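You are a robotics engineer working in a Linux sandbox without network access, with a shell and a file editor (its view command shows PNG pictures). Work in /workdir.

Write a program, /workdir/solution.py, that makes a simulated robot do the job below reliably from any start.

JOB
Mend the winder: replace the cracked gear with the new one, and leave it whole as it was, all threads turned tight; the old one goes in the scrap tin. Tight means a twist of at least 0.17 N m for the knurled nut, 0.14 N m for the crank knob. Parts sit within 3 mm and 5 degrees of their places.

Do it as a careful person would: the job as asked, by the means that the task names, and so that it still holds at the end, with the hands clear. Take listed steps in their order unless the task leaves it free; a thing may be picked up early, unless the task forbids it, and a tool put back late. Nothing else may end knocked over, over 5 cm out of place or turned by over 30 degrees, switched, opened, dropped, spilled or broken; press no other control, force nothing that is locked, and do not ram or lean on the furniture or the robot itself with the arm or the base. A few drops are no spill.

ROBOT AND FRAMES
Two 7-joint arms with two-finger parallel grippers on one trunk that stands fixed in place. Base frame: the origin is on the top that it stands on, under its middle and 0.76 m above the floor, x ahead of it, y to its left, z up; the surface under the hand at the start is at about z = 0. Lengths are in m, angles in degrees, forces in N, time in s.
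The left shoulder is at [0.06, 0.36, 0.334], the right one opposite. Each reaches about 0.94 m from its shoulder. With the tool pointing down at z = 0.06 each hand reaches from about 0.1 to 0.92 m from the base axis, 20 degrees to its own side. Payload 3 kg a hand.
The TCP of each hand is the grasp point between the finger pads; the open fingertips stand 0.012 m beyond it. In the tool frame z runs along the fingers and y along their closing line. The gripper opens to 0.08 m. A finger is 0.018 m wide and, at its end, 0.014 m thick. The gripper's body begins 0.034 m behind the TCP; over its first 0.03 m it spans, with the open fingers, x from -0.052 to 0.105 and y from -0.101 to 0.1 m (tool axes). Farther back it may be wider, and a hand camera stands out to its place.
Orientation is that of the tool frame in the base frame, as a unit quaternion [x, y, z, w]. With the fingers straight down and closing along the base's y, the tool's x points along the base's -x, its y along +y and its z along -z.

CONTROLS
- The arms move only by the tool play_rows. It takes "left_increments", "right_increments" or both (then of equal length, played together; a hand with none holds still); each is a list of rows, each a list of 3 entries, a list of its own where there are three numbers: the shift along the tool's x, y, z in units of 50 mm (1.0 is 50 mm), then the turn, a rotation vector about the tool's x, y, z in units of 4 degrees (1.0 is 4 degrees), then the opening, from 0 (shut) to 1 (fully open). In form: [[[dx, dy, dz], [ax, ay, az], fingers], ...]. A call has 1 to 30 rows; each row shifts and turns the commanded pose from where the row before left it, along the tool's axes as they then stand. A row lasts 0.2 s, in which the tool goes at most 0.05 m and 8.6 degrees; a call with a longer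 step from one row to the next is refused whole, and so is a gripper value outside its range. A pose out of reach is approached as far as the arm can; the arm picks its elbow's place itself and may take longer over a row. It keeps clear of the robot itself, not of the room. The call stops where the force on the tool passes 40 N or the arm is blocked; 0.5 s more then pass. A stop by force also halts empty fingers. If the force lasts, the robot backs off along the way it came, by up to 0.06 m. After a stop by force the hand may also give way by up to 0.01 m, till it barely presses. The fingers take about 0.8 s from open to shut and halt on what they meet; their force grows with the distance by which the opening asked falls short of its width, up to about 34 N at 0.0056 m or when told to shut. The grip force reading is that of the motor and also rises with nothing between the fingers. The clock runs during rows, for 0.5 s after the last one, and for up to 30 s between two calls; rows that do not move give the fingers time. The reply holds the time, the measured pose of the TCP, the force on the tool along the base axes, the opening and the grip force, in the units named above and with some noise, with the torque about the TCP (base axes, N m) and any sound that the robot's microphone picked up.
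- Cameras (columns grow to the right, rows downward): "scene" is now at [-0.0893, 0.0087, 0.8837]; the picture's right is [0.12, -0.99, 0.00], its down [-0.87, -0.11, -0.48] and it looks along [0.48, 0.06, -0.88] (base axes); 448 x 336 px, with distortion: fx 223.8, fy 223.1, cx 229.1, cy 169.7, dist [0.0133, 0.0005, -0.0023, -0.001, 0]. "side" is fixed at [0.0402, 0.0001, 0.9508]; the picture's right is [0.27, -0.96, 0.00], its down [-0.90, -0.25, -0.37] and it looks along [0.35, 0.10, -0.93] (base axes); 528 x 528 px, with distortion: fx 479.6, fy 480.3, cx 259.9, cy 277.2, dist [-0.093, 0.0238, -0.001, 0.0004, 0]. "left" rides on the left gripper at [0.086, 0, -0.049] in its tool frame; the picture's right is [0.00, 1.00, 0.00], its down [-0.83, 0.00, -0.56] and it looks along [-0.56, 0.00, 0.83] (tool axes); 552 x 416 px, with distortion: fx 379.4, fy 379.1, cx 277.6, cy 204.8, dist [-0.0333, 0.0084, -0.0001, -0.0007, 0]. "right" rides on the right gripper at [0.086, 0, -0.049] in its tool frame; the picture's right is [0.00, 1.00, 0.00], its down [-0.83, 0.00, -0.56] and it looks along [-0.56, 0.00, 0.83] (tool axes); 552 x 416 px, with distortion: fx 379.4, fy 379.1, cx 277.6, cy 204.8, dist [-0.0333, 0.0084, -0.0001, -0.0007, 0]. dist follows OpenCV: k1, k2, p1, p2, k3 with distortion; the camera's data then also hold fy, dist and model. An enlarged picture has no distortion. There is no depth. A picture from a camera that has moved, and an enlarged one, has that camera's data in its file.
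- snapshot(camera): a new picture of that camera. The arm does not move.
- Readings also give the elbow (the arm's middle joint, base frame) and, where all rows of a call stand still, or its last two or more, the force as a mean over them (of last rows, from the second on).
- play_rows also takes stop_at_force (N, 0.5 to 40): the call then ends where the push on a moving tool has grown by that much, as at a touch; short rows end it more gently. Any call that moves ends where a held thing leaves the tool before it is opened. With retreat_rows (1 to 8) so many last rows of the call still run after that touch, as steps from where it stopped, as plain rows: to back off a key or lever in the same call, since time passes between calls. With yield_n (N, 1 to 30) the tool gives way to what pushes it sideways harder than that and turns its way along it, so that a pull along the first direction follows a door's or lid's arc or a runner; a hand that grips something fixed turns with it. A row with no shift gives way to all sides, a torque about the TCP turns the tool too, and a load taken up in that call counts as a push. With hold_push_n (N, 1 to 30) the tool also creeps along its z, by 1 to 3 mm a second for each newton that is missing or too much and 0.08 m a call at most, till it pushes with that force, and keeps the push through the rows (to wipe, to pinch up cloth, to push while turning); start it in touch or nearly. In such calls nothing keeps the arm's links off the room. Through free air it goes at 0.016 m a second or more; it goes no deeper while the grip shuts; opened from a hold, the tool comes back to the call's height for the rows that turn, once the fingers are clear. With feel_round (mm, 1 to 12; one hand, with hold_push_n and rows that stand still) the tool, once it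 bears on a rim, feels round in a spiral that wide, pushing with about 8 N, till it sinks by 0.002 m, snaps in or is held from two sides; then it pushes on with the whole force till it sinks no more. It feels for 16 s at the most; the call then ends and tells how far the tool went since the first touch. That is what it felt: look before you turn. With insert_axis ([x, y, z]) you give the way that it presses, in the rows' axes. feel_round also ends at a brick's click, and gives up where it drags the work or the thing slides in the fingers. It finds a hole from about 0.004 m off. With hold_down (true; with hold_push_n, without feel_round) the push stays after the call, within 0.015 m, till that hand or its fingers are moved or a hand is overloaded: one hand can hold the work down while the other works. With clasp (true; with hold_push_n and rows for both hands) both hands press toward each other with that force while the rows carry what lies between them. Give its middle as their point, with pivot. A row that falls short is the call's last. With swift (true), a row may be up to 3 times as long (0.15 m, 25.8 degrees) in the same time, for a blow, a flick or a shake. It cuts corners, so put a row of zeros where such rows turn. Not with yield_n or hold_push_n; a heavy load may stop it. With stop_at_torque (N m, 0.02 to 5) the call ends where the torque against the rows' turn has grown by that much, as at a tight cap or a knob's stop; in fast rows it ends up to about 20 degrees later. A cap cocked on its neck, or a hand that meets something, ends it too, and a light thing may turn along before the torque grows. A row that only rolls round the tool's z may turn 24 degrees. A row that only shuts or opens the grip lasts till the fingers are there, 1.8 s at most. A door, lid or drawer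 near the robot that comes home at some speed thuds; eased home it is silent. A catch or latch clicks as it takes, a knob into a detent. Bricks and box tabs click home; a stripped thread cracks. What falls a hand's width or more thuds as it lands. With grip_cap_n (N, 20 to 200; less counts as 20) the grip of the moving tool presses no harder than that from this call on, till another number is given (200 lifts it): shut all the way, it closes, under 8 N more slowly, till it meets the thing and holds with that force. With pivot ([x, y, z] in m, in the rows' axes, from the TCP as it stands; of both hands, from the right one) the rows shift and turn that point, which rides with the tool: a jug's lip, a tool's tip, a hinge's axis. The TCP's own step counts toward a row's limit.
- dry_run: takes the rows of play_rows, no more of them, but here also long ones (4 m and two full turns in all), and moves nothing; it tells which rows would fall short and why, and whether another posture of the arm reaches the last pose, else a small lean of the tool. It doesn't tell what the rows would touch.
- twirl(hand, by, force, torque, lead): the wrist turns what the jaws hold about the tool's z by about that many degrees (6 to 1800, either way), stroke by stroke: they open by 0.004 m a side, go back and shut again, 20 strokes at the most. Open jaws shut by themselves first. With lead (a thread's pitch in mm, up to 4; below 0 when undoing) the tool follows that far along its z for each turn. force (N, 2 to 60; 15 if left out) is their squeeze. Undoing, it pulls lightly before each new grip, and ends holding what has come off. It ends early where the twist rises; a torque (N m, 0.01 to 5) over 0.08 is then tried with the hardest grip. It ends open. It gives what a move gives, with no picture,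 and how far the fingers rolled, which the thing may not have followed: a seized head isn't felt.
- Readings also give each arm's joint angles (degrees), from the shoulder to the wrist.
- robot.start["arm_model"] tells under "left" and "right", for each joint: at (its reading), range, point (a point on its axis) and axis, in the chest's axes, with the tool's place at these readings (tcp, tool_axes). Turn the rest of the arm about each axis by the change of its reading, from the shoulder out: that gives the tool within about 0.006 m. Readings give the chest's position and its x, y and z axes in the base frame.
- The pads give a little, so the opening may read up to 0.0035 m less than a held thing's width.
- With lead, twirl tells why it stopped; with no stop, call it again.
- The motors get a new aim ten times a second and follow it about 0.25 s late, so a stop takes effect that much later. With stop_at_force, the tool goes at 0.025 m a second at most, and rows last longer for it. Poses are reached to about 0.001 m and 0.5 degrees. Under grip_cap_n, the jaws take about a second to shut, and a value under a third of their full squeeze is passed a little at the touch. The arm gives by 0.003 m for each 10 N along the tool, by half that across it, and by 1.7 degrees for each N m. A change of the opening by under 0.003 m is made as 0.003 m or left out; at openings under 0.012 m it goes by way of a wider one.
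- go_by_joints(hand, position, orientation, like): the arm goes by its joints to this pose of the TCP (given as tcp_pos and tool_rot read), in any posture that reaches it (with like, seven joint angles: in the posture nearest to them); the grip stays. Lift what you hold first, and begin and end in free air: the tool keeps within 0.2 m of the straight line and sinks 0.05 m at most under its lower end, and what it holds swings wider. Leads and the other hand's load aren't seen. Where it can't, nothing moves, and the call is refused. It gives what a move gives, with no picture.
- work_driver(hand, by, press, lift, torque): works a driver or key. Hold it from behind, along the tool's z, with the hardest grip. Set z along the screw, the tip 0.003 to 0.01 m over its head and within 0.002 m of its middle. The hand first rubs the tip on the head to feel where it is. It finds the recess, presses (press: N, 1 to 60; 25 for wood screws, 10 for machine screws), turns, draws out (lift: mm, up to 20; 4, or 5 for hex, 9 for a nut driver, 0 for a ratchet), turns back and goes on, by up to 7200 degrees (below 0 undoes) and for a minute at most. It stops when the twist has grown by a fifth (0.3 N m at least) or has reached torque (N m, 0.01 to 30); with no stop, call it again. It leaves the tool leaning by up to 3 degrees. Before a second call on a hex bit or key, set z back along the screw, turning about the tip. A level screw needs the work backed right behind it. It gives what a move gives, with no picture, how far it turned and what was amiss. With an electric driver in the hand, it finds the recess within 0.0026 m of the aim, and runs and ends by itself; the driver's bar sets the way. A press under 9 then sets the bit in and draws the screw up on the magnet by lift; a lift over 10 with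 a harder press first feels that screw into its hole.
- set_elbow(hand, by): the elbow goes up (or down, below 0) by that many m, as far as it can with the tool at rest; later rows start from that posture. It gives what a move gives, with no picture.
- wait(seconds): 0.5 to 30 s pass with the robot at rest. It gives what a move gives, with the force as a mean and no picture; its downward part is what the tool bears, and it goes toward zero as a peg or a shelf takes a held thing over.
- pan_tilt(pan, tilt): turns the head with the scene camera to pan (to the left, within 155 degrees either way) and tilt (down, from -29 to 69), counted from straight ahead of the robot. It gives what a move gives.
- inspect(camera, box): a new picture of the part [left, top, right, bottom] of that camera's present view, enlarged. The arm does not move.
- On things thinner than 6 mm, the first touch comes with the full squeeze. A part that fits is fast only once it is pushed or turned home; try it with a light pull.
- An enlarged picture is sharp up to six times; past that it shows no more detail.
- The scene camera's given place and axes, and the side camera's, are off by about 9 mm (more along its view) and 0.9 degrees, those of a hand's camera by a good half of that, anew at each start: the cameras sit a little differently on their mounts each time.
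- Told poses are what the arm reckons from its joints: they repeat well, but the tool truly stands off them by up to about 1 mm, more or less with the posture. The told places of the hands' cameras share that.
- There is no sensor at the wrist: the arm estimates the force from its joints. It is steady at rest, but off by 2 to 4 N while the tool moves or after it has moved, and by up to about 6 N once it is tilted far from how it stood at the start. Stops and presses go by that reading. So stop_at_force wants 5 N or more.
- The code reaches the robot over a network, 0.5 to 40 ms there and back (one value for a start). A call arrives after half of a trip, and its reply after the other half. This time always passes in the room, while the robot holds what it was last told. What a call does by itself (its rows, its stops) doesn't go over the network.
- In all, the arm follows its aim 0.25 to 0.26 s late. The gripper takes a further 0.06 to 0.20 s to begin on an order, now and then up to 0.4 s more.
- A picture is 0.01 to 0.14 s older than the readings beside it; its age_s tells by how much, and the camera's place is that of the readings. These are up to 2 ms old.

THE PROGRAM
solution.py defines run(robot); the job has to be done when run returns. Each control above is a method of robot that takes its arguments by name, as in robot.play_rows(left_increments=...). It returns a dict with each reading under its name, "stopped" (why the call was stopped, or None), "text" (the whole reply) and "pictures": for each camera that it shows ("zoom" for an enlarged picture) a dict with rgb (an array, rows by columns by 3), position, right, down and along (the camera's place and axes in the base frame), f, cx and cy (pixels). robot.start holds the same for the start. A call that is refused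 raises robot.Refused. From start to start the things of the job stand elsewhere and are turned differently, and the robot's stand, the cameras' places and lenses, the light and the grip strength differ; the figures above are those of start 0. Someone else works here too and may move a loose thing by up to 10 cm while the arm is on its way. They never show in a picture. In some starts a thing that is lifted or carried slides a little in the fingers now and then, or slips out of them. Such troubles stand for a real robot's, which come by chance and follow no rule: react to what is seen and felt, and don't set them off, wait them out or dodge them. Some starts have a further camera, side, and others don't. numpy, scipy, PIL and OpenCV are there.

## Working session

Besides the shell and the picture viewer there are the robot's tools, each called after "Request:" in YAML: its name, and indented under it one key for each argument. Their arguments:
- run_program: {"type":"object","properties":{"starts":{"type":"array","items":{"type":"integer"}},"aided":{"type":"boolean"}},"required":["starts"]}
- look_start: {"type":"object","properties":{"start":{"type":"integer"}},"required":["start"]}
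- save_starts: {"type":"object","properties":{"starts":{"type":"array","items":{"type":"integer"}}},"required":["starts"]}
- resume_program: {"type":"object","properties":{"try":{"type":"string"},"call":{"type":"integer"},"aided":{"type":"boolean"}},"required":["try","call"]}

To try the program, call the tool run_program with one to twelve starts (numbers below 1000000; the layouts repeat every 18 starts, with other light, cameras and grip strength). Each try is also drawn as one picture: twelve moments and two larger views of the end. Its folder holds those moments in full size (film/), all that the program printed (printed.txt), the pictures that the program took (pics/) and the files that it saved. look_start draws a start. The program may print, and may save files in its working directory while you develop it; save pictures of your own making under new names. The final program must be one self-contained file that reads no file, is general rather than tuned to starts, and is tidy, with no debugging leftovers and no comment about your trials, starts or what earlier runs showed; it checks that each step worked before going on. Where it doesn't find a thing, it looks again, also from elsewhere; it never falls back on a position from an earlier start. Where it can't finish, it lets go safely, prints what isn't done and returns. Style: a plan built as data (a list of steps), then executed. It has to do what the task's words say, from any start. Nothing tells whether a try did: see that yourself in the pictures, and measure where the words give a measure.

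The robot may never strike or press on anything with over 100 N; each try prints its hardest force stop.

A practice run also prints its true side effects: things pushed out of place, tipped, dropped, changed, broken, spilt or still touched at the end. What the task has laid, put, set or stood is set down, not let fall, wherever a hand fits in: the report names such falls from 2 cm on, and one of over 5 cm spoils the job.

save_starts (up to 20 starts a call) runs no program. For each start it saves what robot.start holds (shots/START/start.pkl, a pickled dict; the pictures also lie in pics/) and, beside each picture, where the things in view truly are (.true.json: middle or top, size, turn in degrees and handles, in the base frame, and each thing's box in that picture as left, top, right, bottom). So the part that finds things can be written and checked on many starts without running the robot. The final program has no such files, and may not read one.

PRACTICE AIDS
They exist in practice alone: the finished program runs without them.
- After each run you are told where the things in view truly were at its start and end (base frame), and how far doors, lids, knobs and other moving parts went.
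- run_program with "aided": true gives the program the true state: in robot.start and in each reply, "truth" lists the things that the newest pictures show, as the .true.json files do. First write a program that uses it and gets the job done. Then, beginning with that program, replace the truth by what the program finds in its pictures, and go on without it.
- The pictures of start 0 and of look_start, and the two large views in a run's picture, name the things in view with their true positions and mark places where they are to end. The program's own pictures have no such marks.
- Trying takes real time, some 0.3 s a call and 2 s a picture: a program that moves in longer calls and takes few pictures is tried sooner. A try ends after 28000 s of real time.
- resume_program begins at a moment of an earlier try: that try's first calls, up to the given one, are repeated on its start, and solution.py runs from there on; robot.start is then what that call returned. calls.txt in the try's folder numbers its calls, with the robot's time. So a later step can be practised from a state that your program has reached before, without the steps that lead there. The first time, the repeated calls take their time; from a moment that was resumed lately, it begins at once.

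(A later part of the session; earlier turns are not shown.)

```bash
cd /workdir && cat src/30_vision* src/40_arm*
```

```text
# ---------------------------------------------------------------- pictures

EDGE_CONTRAST = 2.5
SPANS = 1.5, 1.0, 0.6, 0.4      # how far a fit reaches for edges, round by round, in mm


def told_pose(picture):
    pose = frame(*picture["position"])
    pose[:3, :3] = Rotation.from_matrix(np.array([picture["right"], picture["down"], picture["along"]]).T).as_matrix()
    return pose


class View:
    """A picture, taken by a camera that is mounted on a tool or else stands where it is told to.

    The tool's jaws, and the others (a scene), hide what lies behind them.
    """

    def __init__(self, picture, tool=np.eye(4), mount=None, jaws=()):
        self.rgb = np.asarray(picture["rgb"], np.float32)
        self.focal = np.array([picture["f"], picture.get("fy", picture["f"])])
        self.centre = np.array([picture["cx"], picture["cy"]])
        self.lens = np.array(picture.get("dist", np.zeros(5)))
        self.tool, self.jaws, self.others = tool, jaws, []
        self.pose = told_pose(picture) if mount is None else tool @ mount

    def pixels(self, points, camera=None):
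        local = moved(inverse(self.pose if camera is None else camera), points)
        flat = local[..., :2] / np.maximum(local[..., 2:], 0.01)
        if self.lens.any():
            square = np.minimum((flat ** 2).sum(-1, keepdims=True), 4)
            k1, k2, p1, p2 = self.lens[:4]
            flat = flat * (1 + k1 * square + k2 * square ** 2 + 2 * flat @ [[p2], [p1]]) + square * [p2, p1]
        return flat * self.focal + self.centre

    def shows(self, pixels, border=3):
        return ((pixels >= border) & (pixels < np.array(self.rgb.shape[1::-1]) - border - 1)).all(-1)

    def sharpness(self, point):
        """Pixels to a metre at that point."""
        return self.focal[0] / max(moved(inverse(self.pose), point)[2], 0.02)

    def hidden(self, points, scene):
        ways = place_of(self.pose) - points
        ways /= np.linalg.norm(ways, axis=1, keepdims=True)
        steps = np.r_[0.7, 1.5:12:1.5, 12:190:2.5] * MM
        path = points[:, None] + ways[:, None] * steps[:, None]
        return within(scene, path.reshape(-1, 3), -0.1 * MM).reshape(len(points), len(steps)).any(1)

    def edges(self, shape, pose, most=700, whole=False):
        """The edge points of a shape that this picture should show, and their directions.

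        With whole, those that it would show if it were large enough and nothing were in the way.
        """
        eye = moved(inverse(pose), place_of(self.pose))
        points, ways = (np.vstack(each) for each in zip(*[e for solid in shape for e in solid.edges(eye)]))
        keep = np.flatnonzero(self.shows(self.pixels(moved(pose, points))) | whole)
        keep = keep[np.linspace(0, len(keep) - 1, min(len(keep), most)).astype(int)]
        others = [] if whole else [*self.others, (self.jaws, self.tool)]
        keep = keep[~self.hidden(moved(pose, points[keep]), [(shape, pose), *others])]
        return points[keep], ways[keep]

    def normals(self, pose, points, ways):
        pixels = self.pixels(moved(pose, points))
        along = self.pixels(moved(pose, points + ways * 0.1 * MM)) - pixels
        along /= np.linalg.norm(along, axis=1, keepdims=True) + 1e-9
        return pixels, along[:, ::-1] * [1, -1]

    def colours(self, pixels):
        grid = np.asarray(pixels, np.float32)
        return cv2.remap(self.rgb, grid.reshape(len(grid), -1, 2), None, cv2.INTER_LINEAR,
                         borderMode=cv2.BORDER_REPLICATE).reshape(grid.shape[:-1] + (3,))

    def nearest_edges(self, pixels, normals, span):
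        """For each point, how far along its normal the best edge lies (pixels), and its contrast."""
        offsets = np.arange(-np.ceil(span) - 2, np.ceil(span) + 2.1, 0.5)
        line = pixels[:, None] + offsets[:, None] * normals[:, None]
        beside = normals[:, None, ::-1] * [1, -1]
        profile = np.mean([self.colours(line + k * beside) for k in (-2, -1, 0, 1, 2)], 0)
        profile = (profile[:, :-2] + 2 * profile[:, 1:-1] + profile[:, 2:]) / 4
        slope, offsets = np.linalg.norm(profile[:, 2:] - profile[:, :-2], axis=2), offsets[2:-2]
        before, here, after = slope[:, :-2], slope[:, 1:-1], slope[:, 2:]
        merit = np.sqrt(here) * ((here >= before) & (here > after)) * np.exp(-(offsets[1:-1] / span) ** 2)
        best = np.arange(len(pixels)), merit.argmax(1)
        bend = np.minimum(before[best] - 2 * here[best] + after[best], -1e-6)
        fine = np.clip((before[best] - after[best]) / (2 * bend), -0.5, 0.5)
        return offsets[1:-1][best[1]] + 0.5 * fine, here[best] * (merit[best] > 0)

    def edge_maps(self, spread, mask=1):
        """How much of an edge there is near each pixel, for eight directions of its normal."""
        smooth = cv2.GaussianBlur(self.rgb, (0, 0), 1.0)
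        across, down = (cv2.Sobel(smooth, cv2.CV_32F, *order, scale=1 / 8) for order in ((1, 0), (0, 1)))
        slopes = [np.linalg.norm(across * x + down * y, axis=2)
                  for x, y in polar(1.0, np.arange(8) * 22.5).astype(np.float32)]
        maps = [np.maximum(slopes[k] - slopes[k - 4], 0) for k in range(8)]
        return np.stack([cv2.GaussianBlur(each / (each + 4) * mask, (0, 0), max(spread, 1.0)) for each in maps])

    def tints(self):
        """The picture's colours, on a scale that heeds hue much more than brightness."""
        logs = np.log(cv2.GaussianBlur(self.rgb, (0, 0), 1.0) + 8)
        return logs - 0.85 * logs.mean(2, keepdims=True)

    def tints_of(self, shape, pose):
        points = moved(pose, cloud(shape))
        points = points[self.shows(self.pixels(points))]
        points = points[::len(points) // 60 + 1]
        column, row = self.pixels(points[~self.hidden(points, [*self.others, (self.jaws, self.tool)])]).astype(int).T
        return self.tints()[row, column]

    def chances(self, tints):
        """A mask for the edges of a thing with some tints: they are not those of the jaws or the others."""
        mask, own = np.ones(self.rgb.shape[:2], np.float32), self.tints()
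        if len(tints):
            likeness = np.mean([np.exp(-((own - tint) ** 2).sum(2) / 0.1 ** 2) for tint in tints], 0)
            mask = cv2.dilate(np.clip(0.25 + 6 * likeness, 0, 1), disc(3))
        for band in bands([(self.jaws, self.tool)]):
            cv2.fillConvexPoly(mask, cv2.convexHull(np.rint(self.pixels(band)).astype(np.int32)), 0)
        for shape, pose in self.others:
            width = round(2 + 0.8 * MM * self.sharpness(place_of(pose)))
            for pixel in np.rint(self.pixels(moved(pose, self.edges(shape, pose, 3000)[0]))).astype(int):
                cv2.circle(mask, pixel.tolist(), width, 0, -1)
        return mask


# ---------------------------------------------------------------- fitting shapes to pictures

def rank(view, maps, shape, trials, shifts, whole=False):
    """The best of some poses and their shifts, by how well a shape's edges lie on the picture's; with its merit."""
    best = trials[0], 0.0
    for trial in trials:
        points, ways = view.edges(shape, trial, 200 if whole else 400, whole)
        if len(points) < 15:
            continue
        normals = view.normals(trial, points, ways)[1]
        layer = np.rint(np.degrees(np.arctan2(normals[:, 1], normals[:, 0])) / 22.5).astype(int) % 8
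        pixels = view.pixels(moved(trial, points) + shifts[:, None])
        shown = view.shows(pixels, 0)
        column, row = np.moveaxis(np.rint(pixels).astype(int) * shown[..., None], -1, 0)
        merits = np.where(shown, maps[layer, row, column], 0).mean(1)
        if merits.max() > best[1]:
            best = frame(*shifts[merits.argmax()]) @ trial, merits.max()
    return best


def best_of(fits, count):
    return sorted(fits, key=lambda fit: -fit[1])[:count]


def capture(view, shape, pose, reach, turns=(0,), ways=np.eye(3)[:2]):
    """Lay a shape roughly on the picture's edges, by a shift within reach along some ways and one of some turns."""
    shifts = lattice(*[np.linspace(-reach, reach, 21)] * len(ways)) @ ways
    maps = view.edge_maps(0.06 * reach * view.sharpness(place_of(pose)))
    return rank(view, maps, shape, [pose @ frame(yaw=turn) for turn in turns], shifts)[0]


def turns_within(shape, angle, step):
    """Turns up to angle either way, so close that no point of the shape skips more than step."""
    count = 0 if is_round(shape) else int(np.ceil(np.radians(angle) * radius_of(shape) / step))
    return np.arange(-count, count + 1) * angle / max(count, 1)


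def pair_up(view, shape, pose, span):
    """Model edge points with the picture's edges within span (m) of them."""
    points, ways = view.edges(shape, pose)
    if len(points) < 15:
        return None
    pixels, normals = view.normals(pose, points, ways)
    scale = view.sharpness(moved(pose, points.mean(0)))
    offsets, contrast = view.nearest_edges(pixels, normals, max(span * scale, 1.5))
    tolerance = max(0.3 * span * scale, 0.5)
    weights = contrast ** 2 / (contrast ** 2 + (2 * EDGE_CONTRAST) ** 2)
    support = np.mean((contrast > EDGE_CONTRAST) & (np.abs(offsets) < max(0.3 * MM * scale, 0.8)))
    return points, normals, (pixels * normals).sum(1) + offsets, weights, tolerance, support


def misfit(view, pairs, pose, camera=None):
    points, normals, goals, weights, tolerance, _ = pairs
    errors = ((view.pixels(moved(pose, points), camera) * normals).sum(1) - goals) / tolerance
    return np.sign(errors) * np.sqrt(weights * np.log1p(errors ** 2) / 2)


def refine(view, shape, pose, freedom, spans=SPANS):
    """Fit a shape's pose to the edges in a picture; freedom is how far it may give in its six ways.

    Returns the pose, and its support: the share of the shape's edges that the picture bears out.
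    """
    change = np.zeros(6)
    for span in spans:
        pairs = pair_up(view, shape, nudged(pose, change * freedom), span * MM)
        if not pairs:
            return pose, 0.0
        change = least_squares(lambda trial: np.r_[trial, misfit(view, pairs, nudged(pose, trial * freedom))],
                               change, x_scale="jac", max_nfev=15).x
    pose = nudged(pose, change * freedom)
    pairs = pair_up(view, shape, pose, 0.4 * MM)
    return pose, pairs[-1] if pairs else 0.0


def freedom_of(shape, level=0.02, upright=0.00005, lean=0.05):
    return np.array([level, level, upright, lean, lean, 0.01 if is_round(shape) else 20])


def stride_for(shape):
    """The step in which a picture is searched for a shape."""
    return np.clip(radius_of(shape) / 9, 0.002, 0.007)


def attitudes(thing, tip):
    """The poses of a thing that lies tipped on level ground, turned every way, with its middle over the origin."""
    pose = turned(np.eye(4), (0, tip, 0))
    points = moved(pose, cloud(thing.shape))
    middle = middle_of(points)
    pose = frame(-middle[0], -middle[1], -points[:, 2].min()) @ pose
    period = 360 if tip % 180 else 1 if is_round(thing.shape) else thing.period
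    arc = np.radians(period) * np.hypot(*(points - middle)[:, :2].T).max()
    count = int(np.ceil(arc / (1.5 * stride_for(thing.shape))))
    return [frame(yaw=yaw) @ pose for yaw in np.arange(count) * period / count]


def scan(view, thing, area, ground):
    """Rough poses of a thing within an area (a pose and half sizes), with their merits.

    ground gives the height on which it would lie at some points.
    """
    (middle, half), step = area, stride_for(thing.shape)
    maps = view.edge_maps(0.6 * step * view.sharpness(place_of(middle)), view.chances(thing.tints))
    rests = [attitudes(thing, tip) for tip in (thing.rests if thing.upset else (0,))]
    counts, steps = np.ceil(np.array(half) / (10 * step)), np.arange(-10, 11) * step
    found = []
    for corner in lattice(*[(np.arange(count) - (count - 1) / 2) * 20 * step for count in counts], [0]):
        places = moved(middle, corner + lattice(steps, steps, [0]))
        places[:, 2] = ground(places)
        centre = places.mean(0)
        if view.shows(view.pixels(places)).any():
            found += [rank(view, maps, thing.shape, [frame(*centre) @ pose for pose in poses], places - centre, True)
                      for poses in rests]
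    return found


def polish(view, thing, poses):
    """The best fit, in all six ways, that can be reached from some rough poses by ever finer trials."""
    shape, points, mask = thing.shape, cloud(thing.shape), view.chances(thing.tints)
    middle, step = middle_of(points), 1.5 * stride_for(shape)
    levers = np.sqrt(((points - middle) ** 2 @ (1 - np.eye(3))).max(0))
    swings = lattice([-1, 0, 1], [-1, 0, 1], [0] if is_round(shape) else [-1, 0, 1]) * np.degrees(1.5 / levers)
    sight = moved(poses[0], middle) - place_of(view.pose)
    shifts = lattice(*[np.linspace(-1.5, 1.5, 7)] * 2, [-3, 0, 3]) @ [*np.eye(3)[:2], sight / np.linalg.norm(sight)]
    while step > 0.0007:
        maps = view.edge_maps(0.4 * step * view.sharpness(place_of(poses[0])), mask)
        poses = [rank(view, maps, shape, [turned(pose, swing * step, middle) for swing in swings], shifts * step,
                      True)[0] for pose in poses]
        step *= 0.7
    return best_of([refine(view, shape, pose, freedom_of(shape, upright=0.02, lean=20)) for pose in poses], 1)[0]


CALIBRATION_FREEDOM = np.array([[0.02, 0.02, 0.002, 0.1, 0.1, 5], [0.005, 0.005, 0.005, 0.6, 0.6, 0.6]])


def calibrate(views, mount, shape, pose, reach):
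    """A camera's true mount, with the pose and the support of one shape that all its views show."""
    guesses = [refine(view, shape, capture(view, shape, pose, reach, (-1.5, 0, 1.5)),
                      np.array([0.02, 0.02, 0.01, 0.5, 0.5, 5]))[0] for view in views]

    def mended(change):
        return map(nudged, (pose, mount), change.reshape(2, 6) * CALIBRATION_FREEDOM)

    def errors(change):
        trial, camera = mended(change)
        return np.concatenate([change] + [misfit(view, (*pairs[:4], pairs[4] * give, 0), trial, view.tool @ camera)
                                          for view, pairs in paired])

    change = np.zeros(12)
    for span, give in ((0.8, 12), (1.2, 1), (0.8, 1), (0.5, 1), (0.4, 1)):
        paired = [(view, pair_up(view, shape, guess, span * MM)) for view, guess in zip(views, guesses)]
        paired = [(view, pairs) for view, pairs in paired if pairs]
        change = least_squares(errors, change, x_scale="jac", max_nfev=25).x
        guess, camera = mended(change)
        guesses = [guess] * len(views)
        for view in views:
            view.pose = view.tool @ camera
    return camera, guess, np.median([pairs[-1] for _, pairs in paired] or [0.0])


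def find_mat(view):
    """The blue mat's pose and half sizes, and the pose of the largest thing on it; None if they don't show."""
    cell, corner = 0.002, np.array([0.0, -0.7])
    grid = lattice(np.arange(450), np.arange(700)).reshape(450, 700, 2) * cell + corner
    pixels = view.pixels(np.dstack([grid, np.full(grid.shape[:2], 0.01)]))
    red, _, blue = np.moveaxis(cv2.GaussianBlur(view.colours(pixels), (0, 0), 1.5) + 1, -1, 0)
    blueness = blue / red * view.shows(pixels)

    def largest(mask):
        cleaned = cv2.morphologyEx(mask.astype(np.uint8), cv2.MORPH_OPEN, disc(5))
        count, labels, stats, _ = cv2.connectedComponentsWithStats(cleaned)
        return labels == (1 + stats[1:, cv2.CC_STAT_AREA].argmax() if count > 1 else -1)

    def oblong(mask):
        corners = cv2.boxPoints(cv2.minAreaRect(np.argwhere(mask).astype(np.float32))) * cell + corner
        short, long = sorted(np.diff(corners[:3], axis=0), key=np.linalg.norm)
        yaw = wrapped(np.degrees(np.arctan2(short[1], short[0])), 180)
        return frame(*corners.mean(0), 0.0, yaw), np.linalg.norm([short, long], axis=1) / 2

    def filled(mask):
        outlines = cv2.findContours(mask.astype(np.uint8), cv2.RETR_EXTERNAL, cv2.CHAIN_APPROX_SIMPLE)[0]
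        return cv2.fillPoly(np.zeros(mask.shape, np.uint8), outlines, 1) > 0

    def merit(mask):
        area = filled(mask).sum() * cell ** 2
        return area * (area / np.prod(2 * oblong(mask)[1])) ** 6 if mask.any() else 0.0

    mat = max((largest(blueness > level) for level in np.arange(1.15, 2.0, 0.07)), key=merit)
    if merit(mat) < 0.05:
        return None
    island = largest(filled(mat) & ~mat)
    return (*oblong(mat), oblong(island)[0]) if island.sum() * cell ** 2 > 0.02 else None


# ---------------------------------------------------------------- the arm

PINCH = 0.007                                 # parts are pinched this far beyond the TCP
BRISK, GENTLE, CREEP = 0.024, 0.005, 0.002    # m a row
SWING, SPIN = 7.5, 23.0                       # degrees a row
YAWS = -40, 255                               # what the wrist allows
TILTS = -28, 50                               # what the hand allows, close to the mat
LIGHT_GRIP, FIRM_GRIP, FULL_GRIP = 20, 35, 200


def tool_at(stance):
    """The tool's pose at a stance: the pinch point, the yaw, and the tilt about the closing line."""
    return turned(frame(*stance[:4]), (0, 180 + stance[4], 0)) @ frame(z=-PINCH)


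def wrist_yaw(yaw):
    return np.mean(YAWS) + wrapped(yaw - np.mean(YAWS))


def stance_of(tool):
    yaw = wrist_yaw(np.degrees(np.arctan2(-tool[0, 1], tool[1, 1])))
    along = moved(frame(yaw=-yaw), tool[:3, 2])
    return np.r_[moved(tool, (0, 0, PINCH)), yaw, np.degrees(np.arctan2(-along[0], -along[2]))]


def raised(stance, height):
    return stance + [0, 0, height, 0, 0]


def at_height(stance, height):
    return np.r_[stance[:2], height, stance[3:]]


def at_yaw(stance, yaw):
    return np.r_[stance[:3], yaw, stance[4]]


def between(start, end, pace, turn):
    """Stances from start, which is left out, to end, no more than pace and turn apart."""
    change = end - start
    count = np.ceil(max(np.linalg.norm(change[:3]) / pace, np.linalg.norm(change[3:]) / turn, 1))
    return np.linspace(start, end, int(count) + 1)[1:]


class Arm:
    """One arm. Moves are queued as rows, from the pose that it is aimed at, and then played."""

    def __init__(self, robot, hand):
        self.robot, self.hand, self.reply = robot, hand, robot.start
        self.rows, self.opening = [], 0.08
        self.aim = self.stance = None
        self.rebase()

    def rebase(self):
        self.aim = self.tool
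        self.stance = stance_of(self.aim)

    def reading(self, name):
        return np.array(self.reply[f"{self.hand}_{name}"])

    @property
    def tool(self):
        pose = frame(*self.reading("tcp_pos"))
        pose[:3, :3] = Rotation.from_quat(self.reading("tool_rot")).as_matrix()
        return pose

    @property
    def height(self):
        return stance_of(self.tool)[2]

    def row(self, shift, turn):
        return [(shift / 0.05).tolist(), (turn / 4).tolist(), float(self.opening / 0.08)]

    def move(self, stance, pace=BRISK, turn=SWING):
        for aim in map(tool_at, between(self.stance, stance, pace, turn)):
            shift, swing = change_between(self.aim, aim)
            shift = np.round(shift, 4)        # the arm takes its steps in tenths of a millimetre
            self.rows.append(self.row(shift, swing))
            self.aim = nudged(self.aim, np.r_[shift, swing])
        self.stance = stance
        return self

    def rest(self, count=1):
        self.rows += [self.row(np.zeros(3), np.zeros(3))] * count
        return self

    def grip(self, opening):
        self.opening = min(opening, 0.08)
        return self.rest()

    def play(self, free=True, **options):
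        """Play the queued rows and tell whether a touch ended them. In free air, errors mend the aim."""
        rows, self.rows = self.rows, []
        if any(np.linalg.norm(turn) * 4 > 8.5 for _, turn, _ in rows):
            options["swift"] = True
        for first in range(0, len(rows), 30):
            self.reply = self.robot.play_rows(**{f"{self.hand}_increments": rows[first:first + 30]}, **options)
            shift, turn = change_between(self.aim, self.tool)
            if self.reply["stopped"]:
                break
        if self.reply["stopped"] or np.linalg.norm(shift) > 0.006 or np.linalg.norm(turn) > 2:
            self.rebase()
            if self.reply["stopped"] and "stop_at_force" in options:
                return True
            raise Trouble(self.reply["stopped"] or "the arm fell short")
        if free:
            self.aim = nudged(self.aim, 0.35 * np.r_[shift, turn])
        return False

    def go_like(self, stance, joints):
        """Go to a stance in the posture nearest to some joint angles."""
        goal = tool_at(stance)
        self.reply = self.robot.go_by_joints(hand=self.hand, position=place_of(goal).tolist(), like=joints,
                                             orientation=Rotation.from_matrix(goal[:3, :3]).as_quat().tolist())
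        self.rebase()
        if self.reply["stopped"] or np.linalg.norm(self.stance[:3] - stance[:3]) > 0.02:
            raise Trouble(self.reply["stopped"] or "the arm fell short")

    def reaches(self, *stances):
        legs = zip([self.stance, *stances], stances)
        path = [self.aim] + [tool_at(each) for start, end in legs for each in between(start, end, 1.0, 60)]
        rows = [self.row(*change_between(start, end)) for start, end in zip(path, path[1:])]
        return "every row is in reach" in self.robot.dry_run(**{f"{self.hand}_increments": rows})["text"]
```

```bash
cd /workdir && cat src/50_bench* src/60_hand*
```

```text
# ---------------------------------------------------------------- what is known of the bench

MAT_THICKNESS = 0.008
UPRIGHT = 6         # a thing that leans less than this stands


class Bench:
    """The things of the job with their poses as last seen, and the mat that they stand on."""

    def __init__(self):
        self.things = things_of_the_job()
        self.base = self.things["base"]
        self.mat = self.mat_half = None

    @property
    def floor(self):
        return self.base.pose[2, 3]

    @property
    def yaw(self):
        return yaw_of(self.base.pose)

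    def mounted(self):
        return [thing for thing in self.things.values() if thing.mounted]

    def scene(self, *without):
        return [(thing.shape, thing.pose) for thing in self.things.values()
                if thing.pose is not None and thing not in without]

    def relief(self, margin, floor, *without):
        """The relief of all known things, and of what stands behind the mat."""
        backdrop = BACKDROP, self.mat @ frame(x=self.mat_half[0])
        return Relief([*self.scene(*without), backdrop], self.floor + floor, margin)

    def on_mat(self, points, border=0.0):
        return (np.abs(moved(inverse(self.mat), points)[..., :2]) < self.mat_half - border).all(-1)

    def ground(self, thing):
        """A function that gives the height on which a thing would lie at some points."""
        relief = Relief(self.scene(thing), self.floor - MAT_THICKNESS, 0)
        return lambda points: np.maximum(relief.under(points), self.floor - MAT_THICKNESS * ~self.on_mat(points))

    def assembly(self, origin, things=None):
        """The winder as one shape, in the frame of origin."""
        return [Placed(thing.shape, inverse(origin) @ thing.pose) for thing in things or self.mounted()]

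    def set_winder(self, pose):
        for thing in self.mounted():
            thing.pose = pose @ frame(0, *np.array(thing.seat) * MM)

    def shift_winder(self, change):
        for thing in self.mounted():
            thing.pose = change @ thing.pose

    def seat_of(self, part):
        bearer = self.things[part.bearer]
        return bearer.pose @ frame(0, *(np.array(part.seat) - bearer.seat) * MM, part.turn)

    def off_seat(self, part):
        """How far a part is from its seat: sideways, and upward."""
        shift = change_between(self.seat_of(part), part.pose)[0]
        return np.hypot(*shift[:2]), shift[2]

    def is_seated(self, part):
        return part.mounted and np.hypot(*self.off_seat(part)) < 0.0018

    def judge(self, part):
        """Tell from a freely fitted pose whether a part sits on its bearer, stands on the mat or is upset."""
        upright, (sideways, upward) = lean_of(part.pose) < UPRIGHT, self.off_seat(part)
        stands = upright and abs(part.pose[2, 3] - self.floor) < 0.003
        part.mounted = upright and sideways < 0.003 and -0.003 < upward < (0.009 if part.thread else 0.003)
        part.upset = not (stands or part.mounted)
        if not part.upset:
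            part.pose = frame(*part.pose[:2, 3], self.floor if stands else self.seat_of(part)[2, 3], yaw_of(part.pose))


# ---------------------------------------------------------------- moving and seeing

HOVER = 0.06        # the hand looks at a part from this far above its grasp
SLACK = 0.011       # and comes at it this much wider than the part
PROMISING = 0.2     # the merit of a rough pose that is worth a closer look
GLIMPSED = 0.45     # the support that places the winder
BORNE_OUT = 0.62    # the support with which a single thing counts as seen
DRIFT_FREEDOM = np.array([0.02, 0.02, 0.0001, 0.02, 0.02, 0.5])
EASY_POSTURE = [65, 35, 0, 100, 0, 50, 50]


class Scout:
    """The right hand as it moves over the bench and looks about, with whatever it holds."""

    def __init__(self, robot, bench):
        self.robot, self.bench, self.arm = robot, bench, Arm(robot, "right")
        self.camera = View(robot.start["pictures"]["right"])
        self.mount = inverse(self.arm.tool) @ self.camera.pose
        self.held = self.in_hand = self.width = None

    def body(self, opening):
        """Points on the hand and on what it holds, in the tool's frame."""
        points = cloud(HAND + fingers(opening))
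        return np.vstack([points, moved(self.in_hand, cloud(self.held.shape))]) if self.held else points

    def route(self, goal, *then, opening=0.05):
        """The corners of a low, clear way to a stance, or to as near above it as is safe.

        None if the arm cannot follow it, and go on from there to the further stances.
        """
        bench, start, width = self.bench, self.arm.stance, self.held and self.width
        relief, body = bench.relief(0.012, 0.03, self.held), self.body(width or 0.08)

        def lifted(corners):
            way = []
            for leg in zip(corners, corners[1:]):
                path = [leg[0], *between(*leg, 0.01, 6)]
                height = max(relief.depth(moved(tool_at(at_height(each, 0)), body)) for each in path)
                way += [at_height(corner, max(corner[2], height)) for corner in leg]
            return way

        depth = bench.relief(0.004, 0.022, self.held).depth(moved(tool_at(goal), self.body(width or opening)))
        end = raised(goal, max(depth + 0.008, 0))
        low, outward = min(start[2], goal[2]), [0.1, 0, 0, 0, 0]
        swung, shifted = np.r_[start[:2], low, goal[3:]], np.r_[goal[:2], low, start[3:]]
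        out, back = at_height(start, low) + outward, at_height(goal, low) + outward
        for choices in ([[], [swung], [shifted]], [[out], [back], [(out + back) / 2], [out, back]]):
            ways = [lifted([start, *corners, goal]) for corners in choices]
            for way in sorted(ways, key=lambda way: max(corner[2] for corner in way) + 0.002 * len(way)):
                if self.arm.reaches(*way, end, *then):
                    return [*way, end]
        return None

    def travel(self, *goals, opening=None):
        """Go to the first of some stances that there is a way to."""
        opening = opening or self.arm.opening
        corners = next(filter(None, (self.route(goal, opening=opening) for goal in goals)), None)
        if corners is None:
            raise OutOfReach("the arm finds no way")
        self.arm.move(corners[0])
        self.arm.opening = opening
        for corner in corners[1:]:
            if not np.allclose(corner, self.arm.stance):
                self.arm.move(corner)
        self.arm.rest().play()

    def untwist(self):
        """Work close to the trunk can wind the shoulder round; unwind it, high over the winder."""
        if abs(self.arm.reading("joint angles")[2]) > 70:
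            self.travel(np.r_[self.bench.base.pose[:2, 3] + [0.02, -0.15], 0.36, 60, 0])
            self.arm.go_like(self.arm.stance, EASY_POSTURE)

    def descend(self, stance, slow, force, beyond=0.0):
        """Go straight down to a stance or beyond, creeping from slow above it; tells how far above a touch came."""
        arm = self.arm
        arm.move(at_height(stance, arm.stance[2]))
        arm.move(at_height(stance, min(arm.stance[2], stance[2] + slow)), GENTLE).move(raised(stance, -beyond), CREEP)
        arm.play(stop_at_force=force)
        return arm.height - stance[2]

    def photograph(self, points=None, margin=0.0):
        """A picture of all that the camera sees, or enlarged on some points and a margin round them."""
        tool, size = self.arm.tool, np.array(self.camera.rgb.shape[1::-1])
        middle, half = size / 2, size / 2
        if points is not None:
            corners = (points[::5, None] + lattice([-margin, margin], [-margin, margin], [0])).reshape(-1, 3)
            pixels = np.clip(self.camera.pixels(corners, tool @ self.mount), 0, size)
            half = size * np.clip((np.ptp(pixels, axis=0) / size).max(), 1 / 6, 1) / 2
            middle = np.clip(middle_of(pixels), half, size - half)
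        box = [int(each) for each in np.r_[middle - half, middle + half]]
        picture = self.robot.inspect(camera="right", box=box)["pictures"]["zoom"]
        return View(picture, tool, self.mount, fingers(self.arm.reading("opening") + MM))

    def register(self, view, origin, reach, *without):
        """Measure where the winder stands by now; tells whether it was seen."""
        bench, pose = self.bench, origin
        firm = [thing for thing in bench.mounted() if thing not in without]
        view.others, whole = bench.scene(*firm), bench.assembly(origin, firm)
        while reach > 0.012:
            pose, reach = capture(view, whole, pose, reach, np.linspace(-200, 200, 13) * reach), reach / 5
        pose, support = refine(view, whole, capture(view, whole, pose, reach), DRIFT_FREEDOM)
        if support >= GLIMPSED:
            bench.shift_winder(pose @ inverse(origin))
        return support >= GLIMPSED

    def examine(self, thing, reach=0.006):
        """Measure a thing's pose afresh, and the winder's if it sits on that; tells whether it is there."""
        bench, shape = self.bench, thing.shape
        view = self.photograph(moved(thing.pose, cloud(shape)), max(0.012, 0.03 - radius_of(shape)))
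        if thing is bench.base:
            return self.register(view, thing.pose, reach)
        if thing.mounted and self.register(view, thing.pose, reach, thing):
            reach = 0.003
        view.others = bench.scene(thing)
        if thing.upset:
            pose, freedom = capture(view, shape, thing.pose, reach), freedom_of(shape, upright=0.003, lean=5)
        elif thing.mounted and thing.thread:
            pose = capture(view, shape, bench.seat_of(thing) @ frame(z=0.005), 0.006, ways=[UP])
            freedom = freedom_of(shape, 0.00003, 0.01)
        else:
            turns = turns_within(shape, min(thing.period / 2, 0.6 / radius_of(shape)), 1.5 * MM)
            pose = capture(view, shape, thing.pose, reach, turns)
            freedom = freedom_of(shape, upright=0.0003 if thing.mounted or thing.soft else 0.00005, lean=thing.wobble)
        pose, support = refine(view, shape, pose, freedom, (3, 2, *SPANS) if thing.soft else SPANS)
        if support < BORNE_OUT:
            return False
        thing.tints = [*thing.tints[-60:], *view.tints_of(shape, pose)]
        if not (thing.mounted or thing.upset):
            pose[2, 3] = thing.pose[2, 3]
        thing.pose = pose if thing.upset or thing.wobble > 1 else frame(*place_of(pose), yaw_of(pose))
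        return True

    def make_out(self, part):
        """Fit a part that may lie in any way near its pose; tells whether it is there."""
        bench, points = self.bench, moved(part.pose, cloud(part.shape))
        view = self.photograph(points, 0.025)
        view.others = bench.scene(part)
        found = scan(view, part, (frame(*middle_of(points)), (0.02, 0.02)), bench.ground(part))
        poses = [part.pose, *(pose for pose, _ in found)]
        if bench.off_seat(part)[0] < 0.015:
            poses.append(bench.seat_of(part))
        pose, support = polish(view, part, poses)
        if support >= BORNE_OUT:
            part.pose = pose
            bench.judge(part)
        return support >= BORNE_OUT

    def look_closely(self, thing, yaw=0):
        """Measure a loose thing's pose from above it; tells whether it is there."""
        points = moved(thing.pose, cloud(thing.shape))
        over = np.r_[middle_of(points)[:2], points[:, 2].max() + max(HOVER, 1.2 * radius_of(thing.shape))]
        with suppress(OutOfReach):
            self.travel(*[np.r_[over, wrist_yaw(yaw + turn), tilt] for tilt in (0, 20) for turn in (0, 60, -60, 180)],
                        opening=0.08)
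            return (not thing.upset or self.make_out(thing)) and self.examine(thing, 0.012)
        return False

    def expect(self, thing, seen):
        if not seen:
            thing.missing = True
            raise Trouble(f"the {thing.name} is not to be seen where it should be")

    def sightings(self, thing, last):
        """Rough poses of a thing, each with a yaw to look from: below its last pose, then all over the bench."""
        bench, ground, nearest = self.bench, self.bench.ground(thing), -self.bench.mat_half[1]
        if last is not None:
            points, nearest = moved(last, cloud(thing.shape)), moved(inverse(bench.mat), place_of(last))[1]
            yield frame(z=min((ground(points) - points[:, 2]).max(), 0)) @ last, 0
        area = bench.mat @ frame(x=-0.03), bench.mat_half + [0.08, 0.1]
        for yaw, ahead in ((90, 0.05), (0, 0.0), (180, 0.0)):
            for along in sorted(np.linspace(-0.7, 0.7, 4) * bench.mat_half[1], key=lambda each: abs(each - nearest)):
                with suppress(OutOfReach):
                    self.travel(np.r_[moved(bench.mat, (0.02, along - ahead, 0.23)), yaw + bench.yaw, 20], opening=0.08)
                    view = self.photograph()
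                    view.others = bench.scene(thing)
                    for pose, merit in best_of(scan(view, thing, area, ground), 2):
                        if merit > PROMISING:
                            yield pose, yaw

    def search(self, thing):
        """Find a thing that is missing."""
        bench = self.bench
        if thing.mounted:
            self.travel(np.r_[moved(bench.base.pose, (0, 0, 0.3)), bench.yaw, 0], opening=0.08)
            thing.missing = not self.register(self.photograph(), bench.base.pose, 0.1)
            if thing.missing:
                raise Trouble("the winder is nowhere to be seen")
            if not thing.hold:
                return
        last, upset = thing.pose, thing.pose is not None and thing.hold is not None
        thing.mounted, thing.upset, thing.missing = False, upset, True
        for pose, yaw in self.sightings(thing, last):
            thing.pose = pose
            if self.look_closely(thing, yaw):
                thing.missing = False
                return
            thing.mounted, thing.upset, thing.pose = False, upset, last
        raise Trouble(f"the {thing.name} is nowhere to be seen")


# ---------------------------------------------------------------- handling

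PADS = lattice(np.linspace(-9, 9, 7), np.arange(-40, 40.1, 0.25), np.linspace(-8, 12, 6)) * MM
SLIDE_FREEDOM = np.array([0.003, 0.0003, 0.005, 1, 5, 5])


def span_of(part, tool):
    """The width of a part between the pads, and how far its middle lies off theirs."""
    across = PADS[within([(part.shape, part.pose)], moved(tool, PADS)), 1]
    low, high = across.min(initial=0), across.max(initial=0)
    return high - low, (low + high) / 2


def righting(in_hand):
    """The hand's tilt that brings a held part most nearly upright, and the lean that is left."""
    tilt = np.clip(np.degrees(np.arctan2(in_hand[0, 2], -in_hand[2, 2])), *TILTS)
    return tilt, lean_of(tool_at(np.r_[0, 0, 0, 0, tilt]) @ in_hand)


def grasps(part, first):
    """The stances in which a loose part might be taken, the best first; first is the yaw to begin with."""
    hold, axis, point = part.hold, part.pose[:3, 2], (0, 0, part.hold.height)
    yaws = first + np.array([0, -30, 30, -60, 60, -90, 90, -120, 120, -150, 150, 180])
    if lean_of(part.pose) > 12:
        point, yaws = hold.fallen or point, np.degrees(np.arctan2(axis[1], axis[0])) + np.array([0, 180, 90, -90])
    elif hold.keyed:
        yaws = hold.yaw + yaw_of(part.pose) + np.array([0, 180])
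    tilts = (0, 12, -12, 24, -26, 36, 48) if part.upset else hold.tilt + np.array([0, 12, 20])
    stances = [np.r_[moved(part.pose, np.array(point) * MM), yaw, tilt]
               for tilt in tilts for yaw in wrist_yaw(yaws) if YAWS[0] <= yaw <= YAWS[1]]
    return sorted(stances, key=lambda stance: righting(inverse(tool_at(stance)) @ part.pose)[1] // 10)


class Hand(Scout):
    """The right hand as it takes parts and puts them down."""

    as_seen = None

    def stance_round(self, part):
        """The best stance in which to take a part that is clear of all things and in reach; None if none is."""
        bench, hold = self.bench, part.hold
        if part.mounted:
            yaw = hold.yaw + (yaw_of(part.pose) if hold.keyed else bench.yaw)
            return np.r_[moved(part.pose, (0, 0, hold.height * MM)), yaw, hold.tilt]
        floor = min(moved(part.pose, cloud(part.shape))[:, 2].min(), bench.floor)
        reliefs = bench.relief(0.003, -0.02, part), Relief([(part.shape, part.pose)], floor, 0)
        for stance in grasps(part, part.spot[2] + bench.yaw):
            width = span_of(part, tool_at(stance))[0]
            body = moved(tool_at(stance), self.body(width + SLACK))
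            rise = max(0, *(relief.depth(body) + 0.0005 for relief in reliefs))
            stance = raised(stance, rise)
            if width + SLACK < 0.08 and rise < 0.004 * part.upset + 0.0006 and self.route(raised(stance, HOVER), stance):
                return stance
        return None

    def approach(self, part):
        """Look at a part and bring the open fingers round it."""
        stance = self.stance_round(part)
        for _ in range(3):
            if stance is None:
                break
            self.travel(raised(stance, HOVER), opening=span_of(part, tool_at(stance))[0] + SLACK)
            self.expect(part, self.examine(part))
            before, stance = stance, self.stance_round(part)
            if stance is not None and np.abs(stance - before)[3:].max() < 8:
                self.width = span_of(part, tool_at(stance))[0]
                if self.descend(stance, 0.004, 8) > (0.007 if part.upset else 0.0015):
                    raise Trouble(f"the fingers met something on their way to the {part.name}")
                return stance
        raise Trouble(f"the hand cannot get at the {part.name}")

    def pinches(self):
        return -0.0035 < self.arm.reading("opening") - self.width < 0.002

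    def view_of_held(self, part, guess):
        return self.photograph(moved(self.arm.tool @ guess, cloud(part.shape)), 0.008)

    def gauge(self, view, part, guess):
        """The pose of a part between the fingers, in the tool's frame, and its support."""
        pinch = frame(z=PINCH)
        shape = [Placed(part.shape, inverse(pinch) @ guess)]
        pose = capture(view, shape, view.tool @ pinch, 0.006, ways=view.tool[:3, [0, 2]].T)
        pose, support = refine(view, shape, pose, SLIDE_FREEDOM * np.r_[[1] * 5, 0.001 if is_round(part.shape) else 1])
        return inverse(view.tool) @ pose @ inverse(pinch) @ guess, support

    def take_hold(self, part):
        """Note how a part sits in the shut fingers."""
        tool = self.arm.tool
        if part.upset and abs(self.arm.reading("opening") - self.width) < 0.006:
            self.width = self.arm.reading("opening")
        if not self.pinches():
            raise Trouble(f"the fingers did not shut on the {part.name}")
        in_hand = frame(y=-span_of(part, tool)[1]) @ inverse(tool) @ part.pose
        self.as_seen = self.gauge(self.view_of_held(part, in_hand), part, in_hand)[0]
        self.held, self.in_hand = part, in_hand @ frame(yaw=yaw_of(inverse(in_hand) @ self.as_seen))

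    def has_slid(self):
        """Look whether the held part has slid in the fingers, and note how it sits by now."""
        part = self.held
        if not self.pinches():
            raise Trouble(f"the {part.name} has slipped")
        view = self.view_of_held(part, self.as_seen)
        seen, support = self.gauge(view, part, self.as_seen)
        shift, turn = map(np.linalg.norm, change_between(self.as_seen, seen))
        unmoved = refine(view, part.shape, view.tool @ self.as_seen, np.r_[[0.01 * MM] * 3, [0.01] * 3], (0.4,))[1]
        if unmoved > support - 0.05 or (shift < 0.0008 and turn < 1):
            return False
        self.in_hand, self.as_seen = self.in_hand @ inverse(self.as_seen) @ seen, seen
        return True

    def lift(self):
        """Draw the held part straight up, clear of what it sat on; if it sticks, leave it."""
        arm, part, start = self.arm, self.held, self.arm.stance
        if arm.move(raised(start, part.entry * MM + 0.003), GENTLE).play(stop_at_force=15):
            arm.move(start, CREEP).play(stop_at_force=25)
            self.let_go(arm.tool @ self.in_hand)
            part.missing = True
            raise Trouble(f"the {part.name} did not come up freely")
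        part.mounted = False

    def pick(self, part):
        self.approach(part)
        self.arm.grip(0).play(free=False, grip_cap_n=FULL_GRIP)
        self.take_hold(part)

    def stance_for(self, goal):
        return stance_of(goal @ inverse(self.in_hand))

    def facing(self, goal, yaw, period):
        """The goal, turned by whole periods so that the hand's yaw comes nearest to the one given."""
        return goal @ frame(yaw=period * round(wrapped(yaw - self.stance_for(goal)[3]) / period))

    def lower(self, stance, slow):
        """Let the held part down until it bears; tells how far above a stance that is."""
        gap = self.descend(stance, slow, 6, 0.004)
        if not self.pinches():
            raise Trouble(f"the {self.held.name} has slipped")
        return gap

    def rub(self, reach):
        """Press the held part lightly on what it has met, and circle and rock it so that it finds its way in."""
        arm = self.arm
        middle, rock = raised(arm.stance, -0.0012), min(np.degrees(reach / radius_of(self.held.shape)) + 0.4, 4)
        for share in np.linspace(0, 1, 28):
            offset = polar(reach * min(0.4 + share, 1), 900 * share)
            arm.move(middle + np.r_[offset, 0, rock * np.sin(np.radians(1440 * share)), 0])
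        arm.move(middle).play(free=False)

    def fit_on(self, goal, play):
        """Work the held part down on its bearer, to within play of a goal; returns the pose that it went to."""
        part = self.held
        turns = [side * angle for angle in np.arange(6, part.doubt + 1, 6) for side in (1, -1)]
        for turn, reach in [(0, 0.001), (0, 0.0016), *((turn, 0.0012) for turn in turns), (0, 0.0022)]:
            trial = goal @ frame(yaw=turn)
            gap = self.lower(self.stance_for(trial), part.entry * MM + 0.002)
            if gap > play:
                self.rub(reach)
                gap = self.lower(self.stance_for(trial), part.entry * MM + 0.002)
            if gap <= play:
                return trial @ frame(z=max(gap, 0))
            self.arm.move(raised(self.arm.stance, 0.002)).play()
        raise Trouble(f"the {part.name} does not go down on the {part.bearer}")

    def let_go(self, pose):
        part, self.held = self.held, None
        part.pose = pose
        self.arm.grip(self.width + SLACK).move(raised(self.arm.stance, HOVER)).rest().play()

    def stance_to_set(self, place, yaw):
        """The stance in which the held part comes down on a place, as upright as the hand can set it."""
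        stance = np.r_[0, 0, 0, yaw, righting(self.in_hand)[0]]
        tool = tool_at(stance)
        stance[:3] = place - np.r_[(tool @ self.in_hand)[:2, 3], moved(tool, self.body(self.width))[:, 2].min()]
        return stance

    def free_spot(self, part):
        """The place on the mat, nearest to the part's spot, that has room for it and the hand; and the hand's yaw."""
        bench, (across, along, first) = self.bench, part.spot
        relief, body = bench.relief(0.004, -0.02, part), self.body(self.width + SLACK)
        shifts = lattice(np.arange(-30, 31), np.arange(-60, 61), [0]) * 0.008
        shifts = shifts[np.argsort(np.linalg.norm(shifts, axis=1), kind="stable")]
        places = moved(bench.base.pose, shifts + np.array([across, along, 0]) * MM)
        for yaw in np.clip(wrist_yaw(first + bench.yaw + np.array([0, 180, 90, -90])), *YAWS):
            over, tried = self.stance_to_set(np.zeros(3), yaw), []
            points = moved(tool_at(over), body)
            for place in places[bench.on_mat(places, 0.04 if part.upset else 0.018)]:
                if len(tried) > 5:
                    break
                if relief.depth(points + place) < 0 and all(np.linalg.norm(place - each) > 0.02 for each in tried):
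                    stance, again = over + np.r_[place, 0, 0], np.r_[place + UP * part.hold.height * MM, yaw, part.hold.tilt]
                    if self.route(stance, stance, again, raised(again, HOVER)):
                        return place, yaw
                    tried.append(place)
        raise Trouble(f"there is no room for the {part.name}")

    def set_down(self, place, yaw):
        """Carry the held part to a place on the mat or in the tin, and leave it there."""
        part = self.held
        self.travel(self.stance_to_set(place, yaw))
        self.has_slid()
        stance = self.stance_to_set(place, yaw)
        if self.lower(stance, 0.008) > 0.008 and self.lower(stance, 0.008) > 0.008:
            raise Trouble(f"something lies where the {part.name} should go")
        pose = tool_at(stance) @ self.in_hand
        part.upset = part.upset or lean_of(pose) > UPRIGHT
        self.let_go(pose if part.upset else frame(*place, yaw_of(pose)))
        self.expect(part, self.look_closely(part, yaw) if part.upset else self.examine(part))

    def park(self):
        self.set_down(*self.free_spot(self.held))

    def stand_up(self, part):
        """Get a loose part to stand upright on the mat."""
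        for _ in range(5):
            if not part.upset:
                return
            self.pick(part)
            self.lift()
            self.park()
        raise Trouble(f"the {part.name} does not stand up")
```

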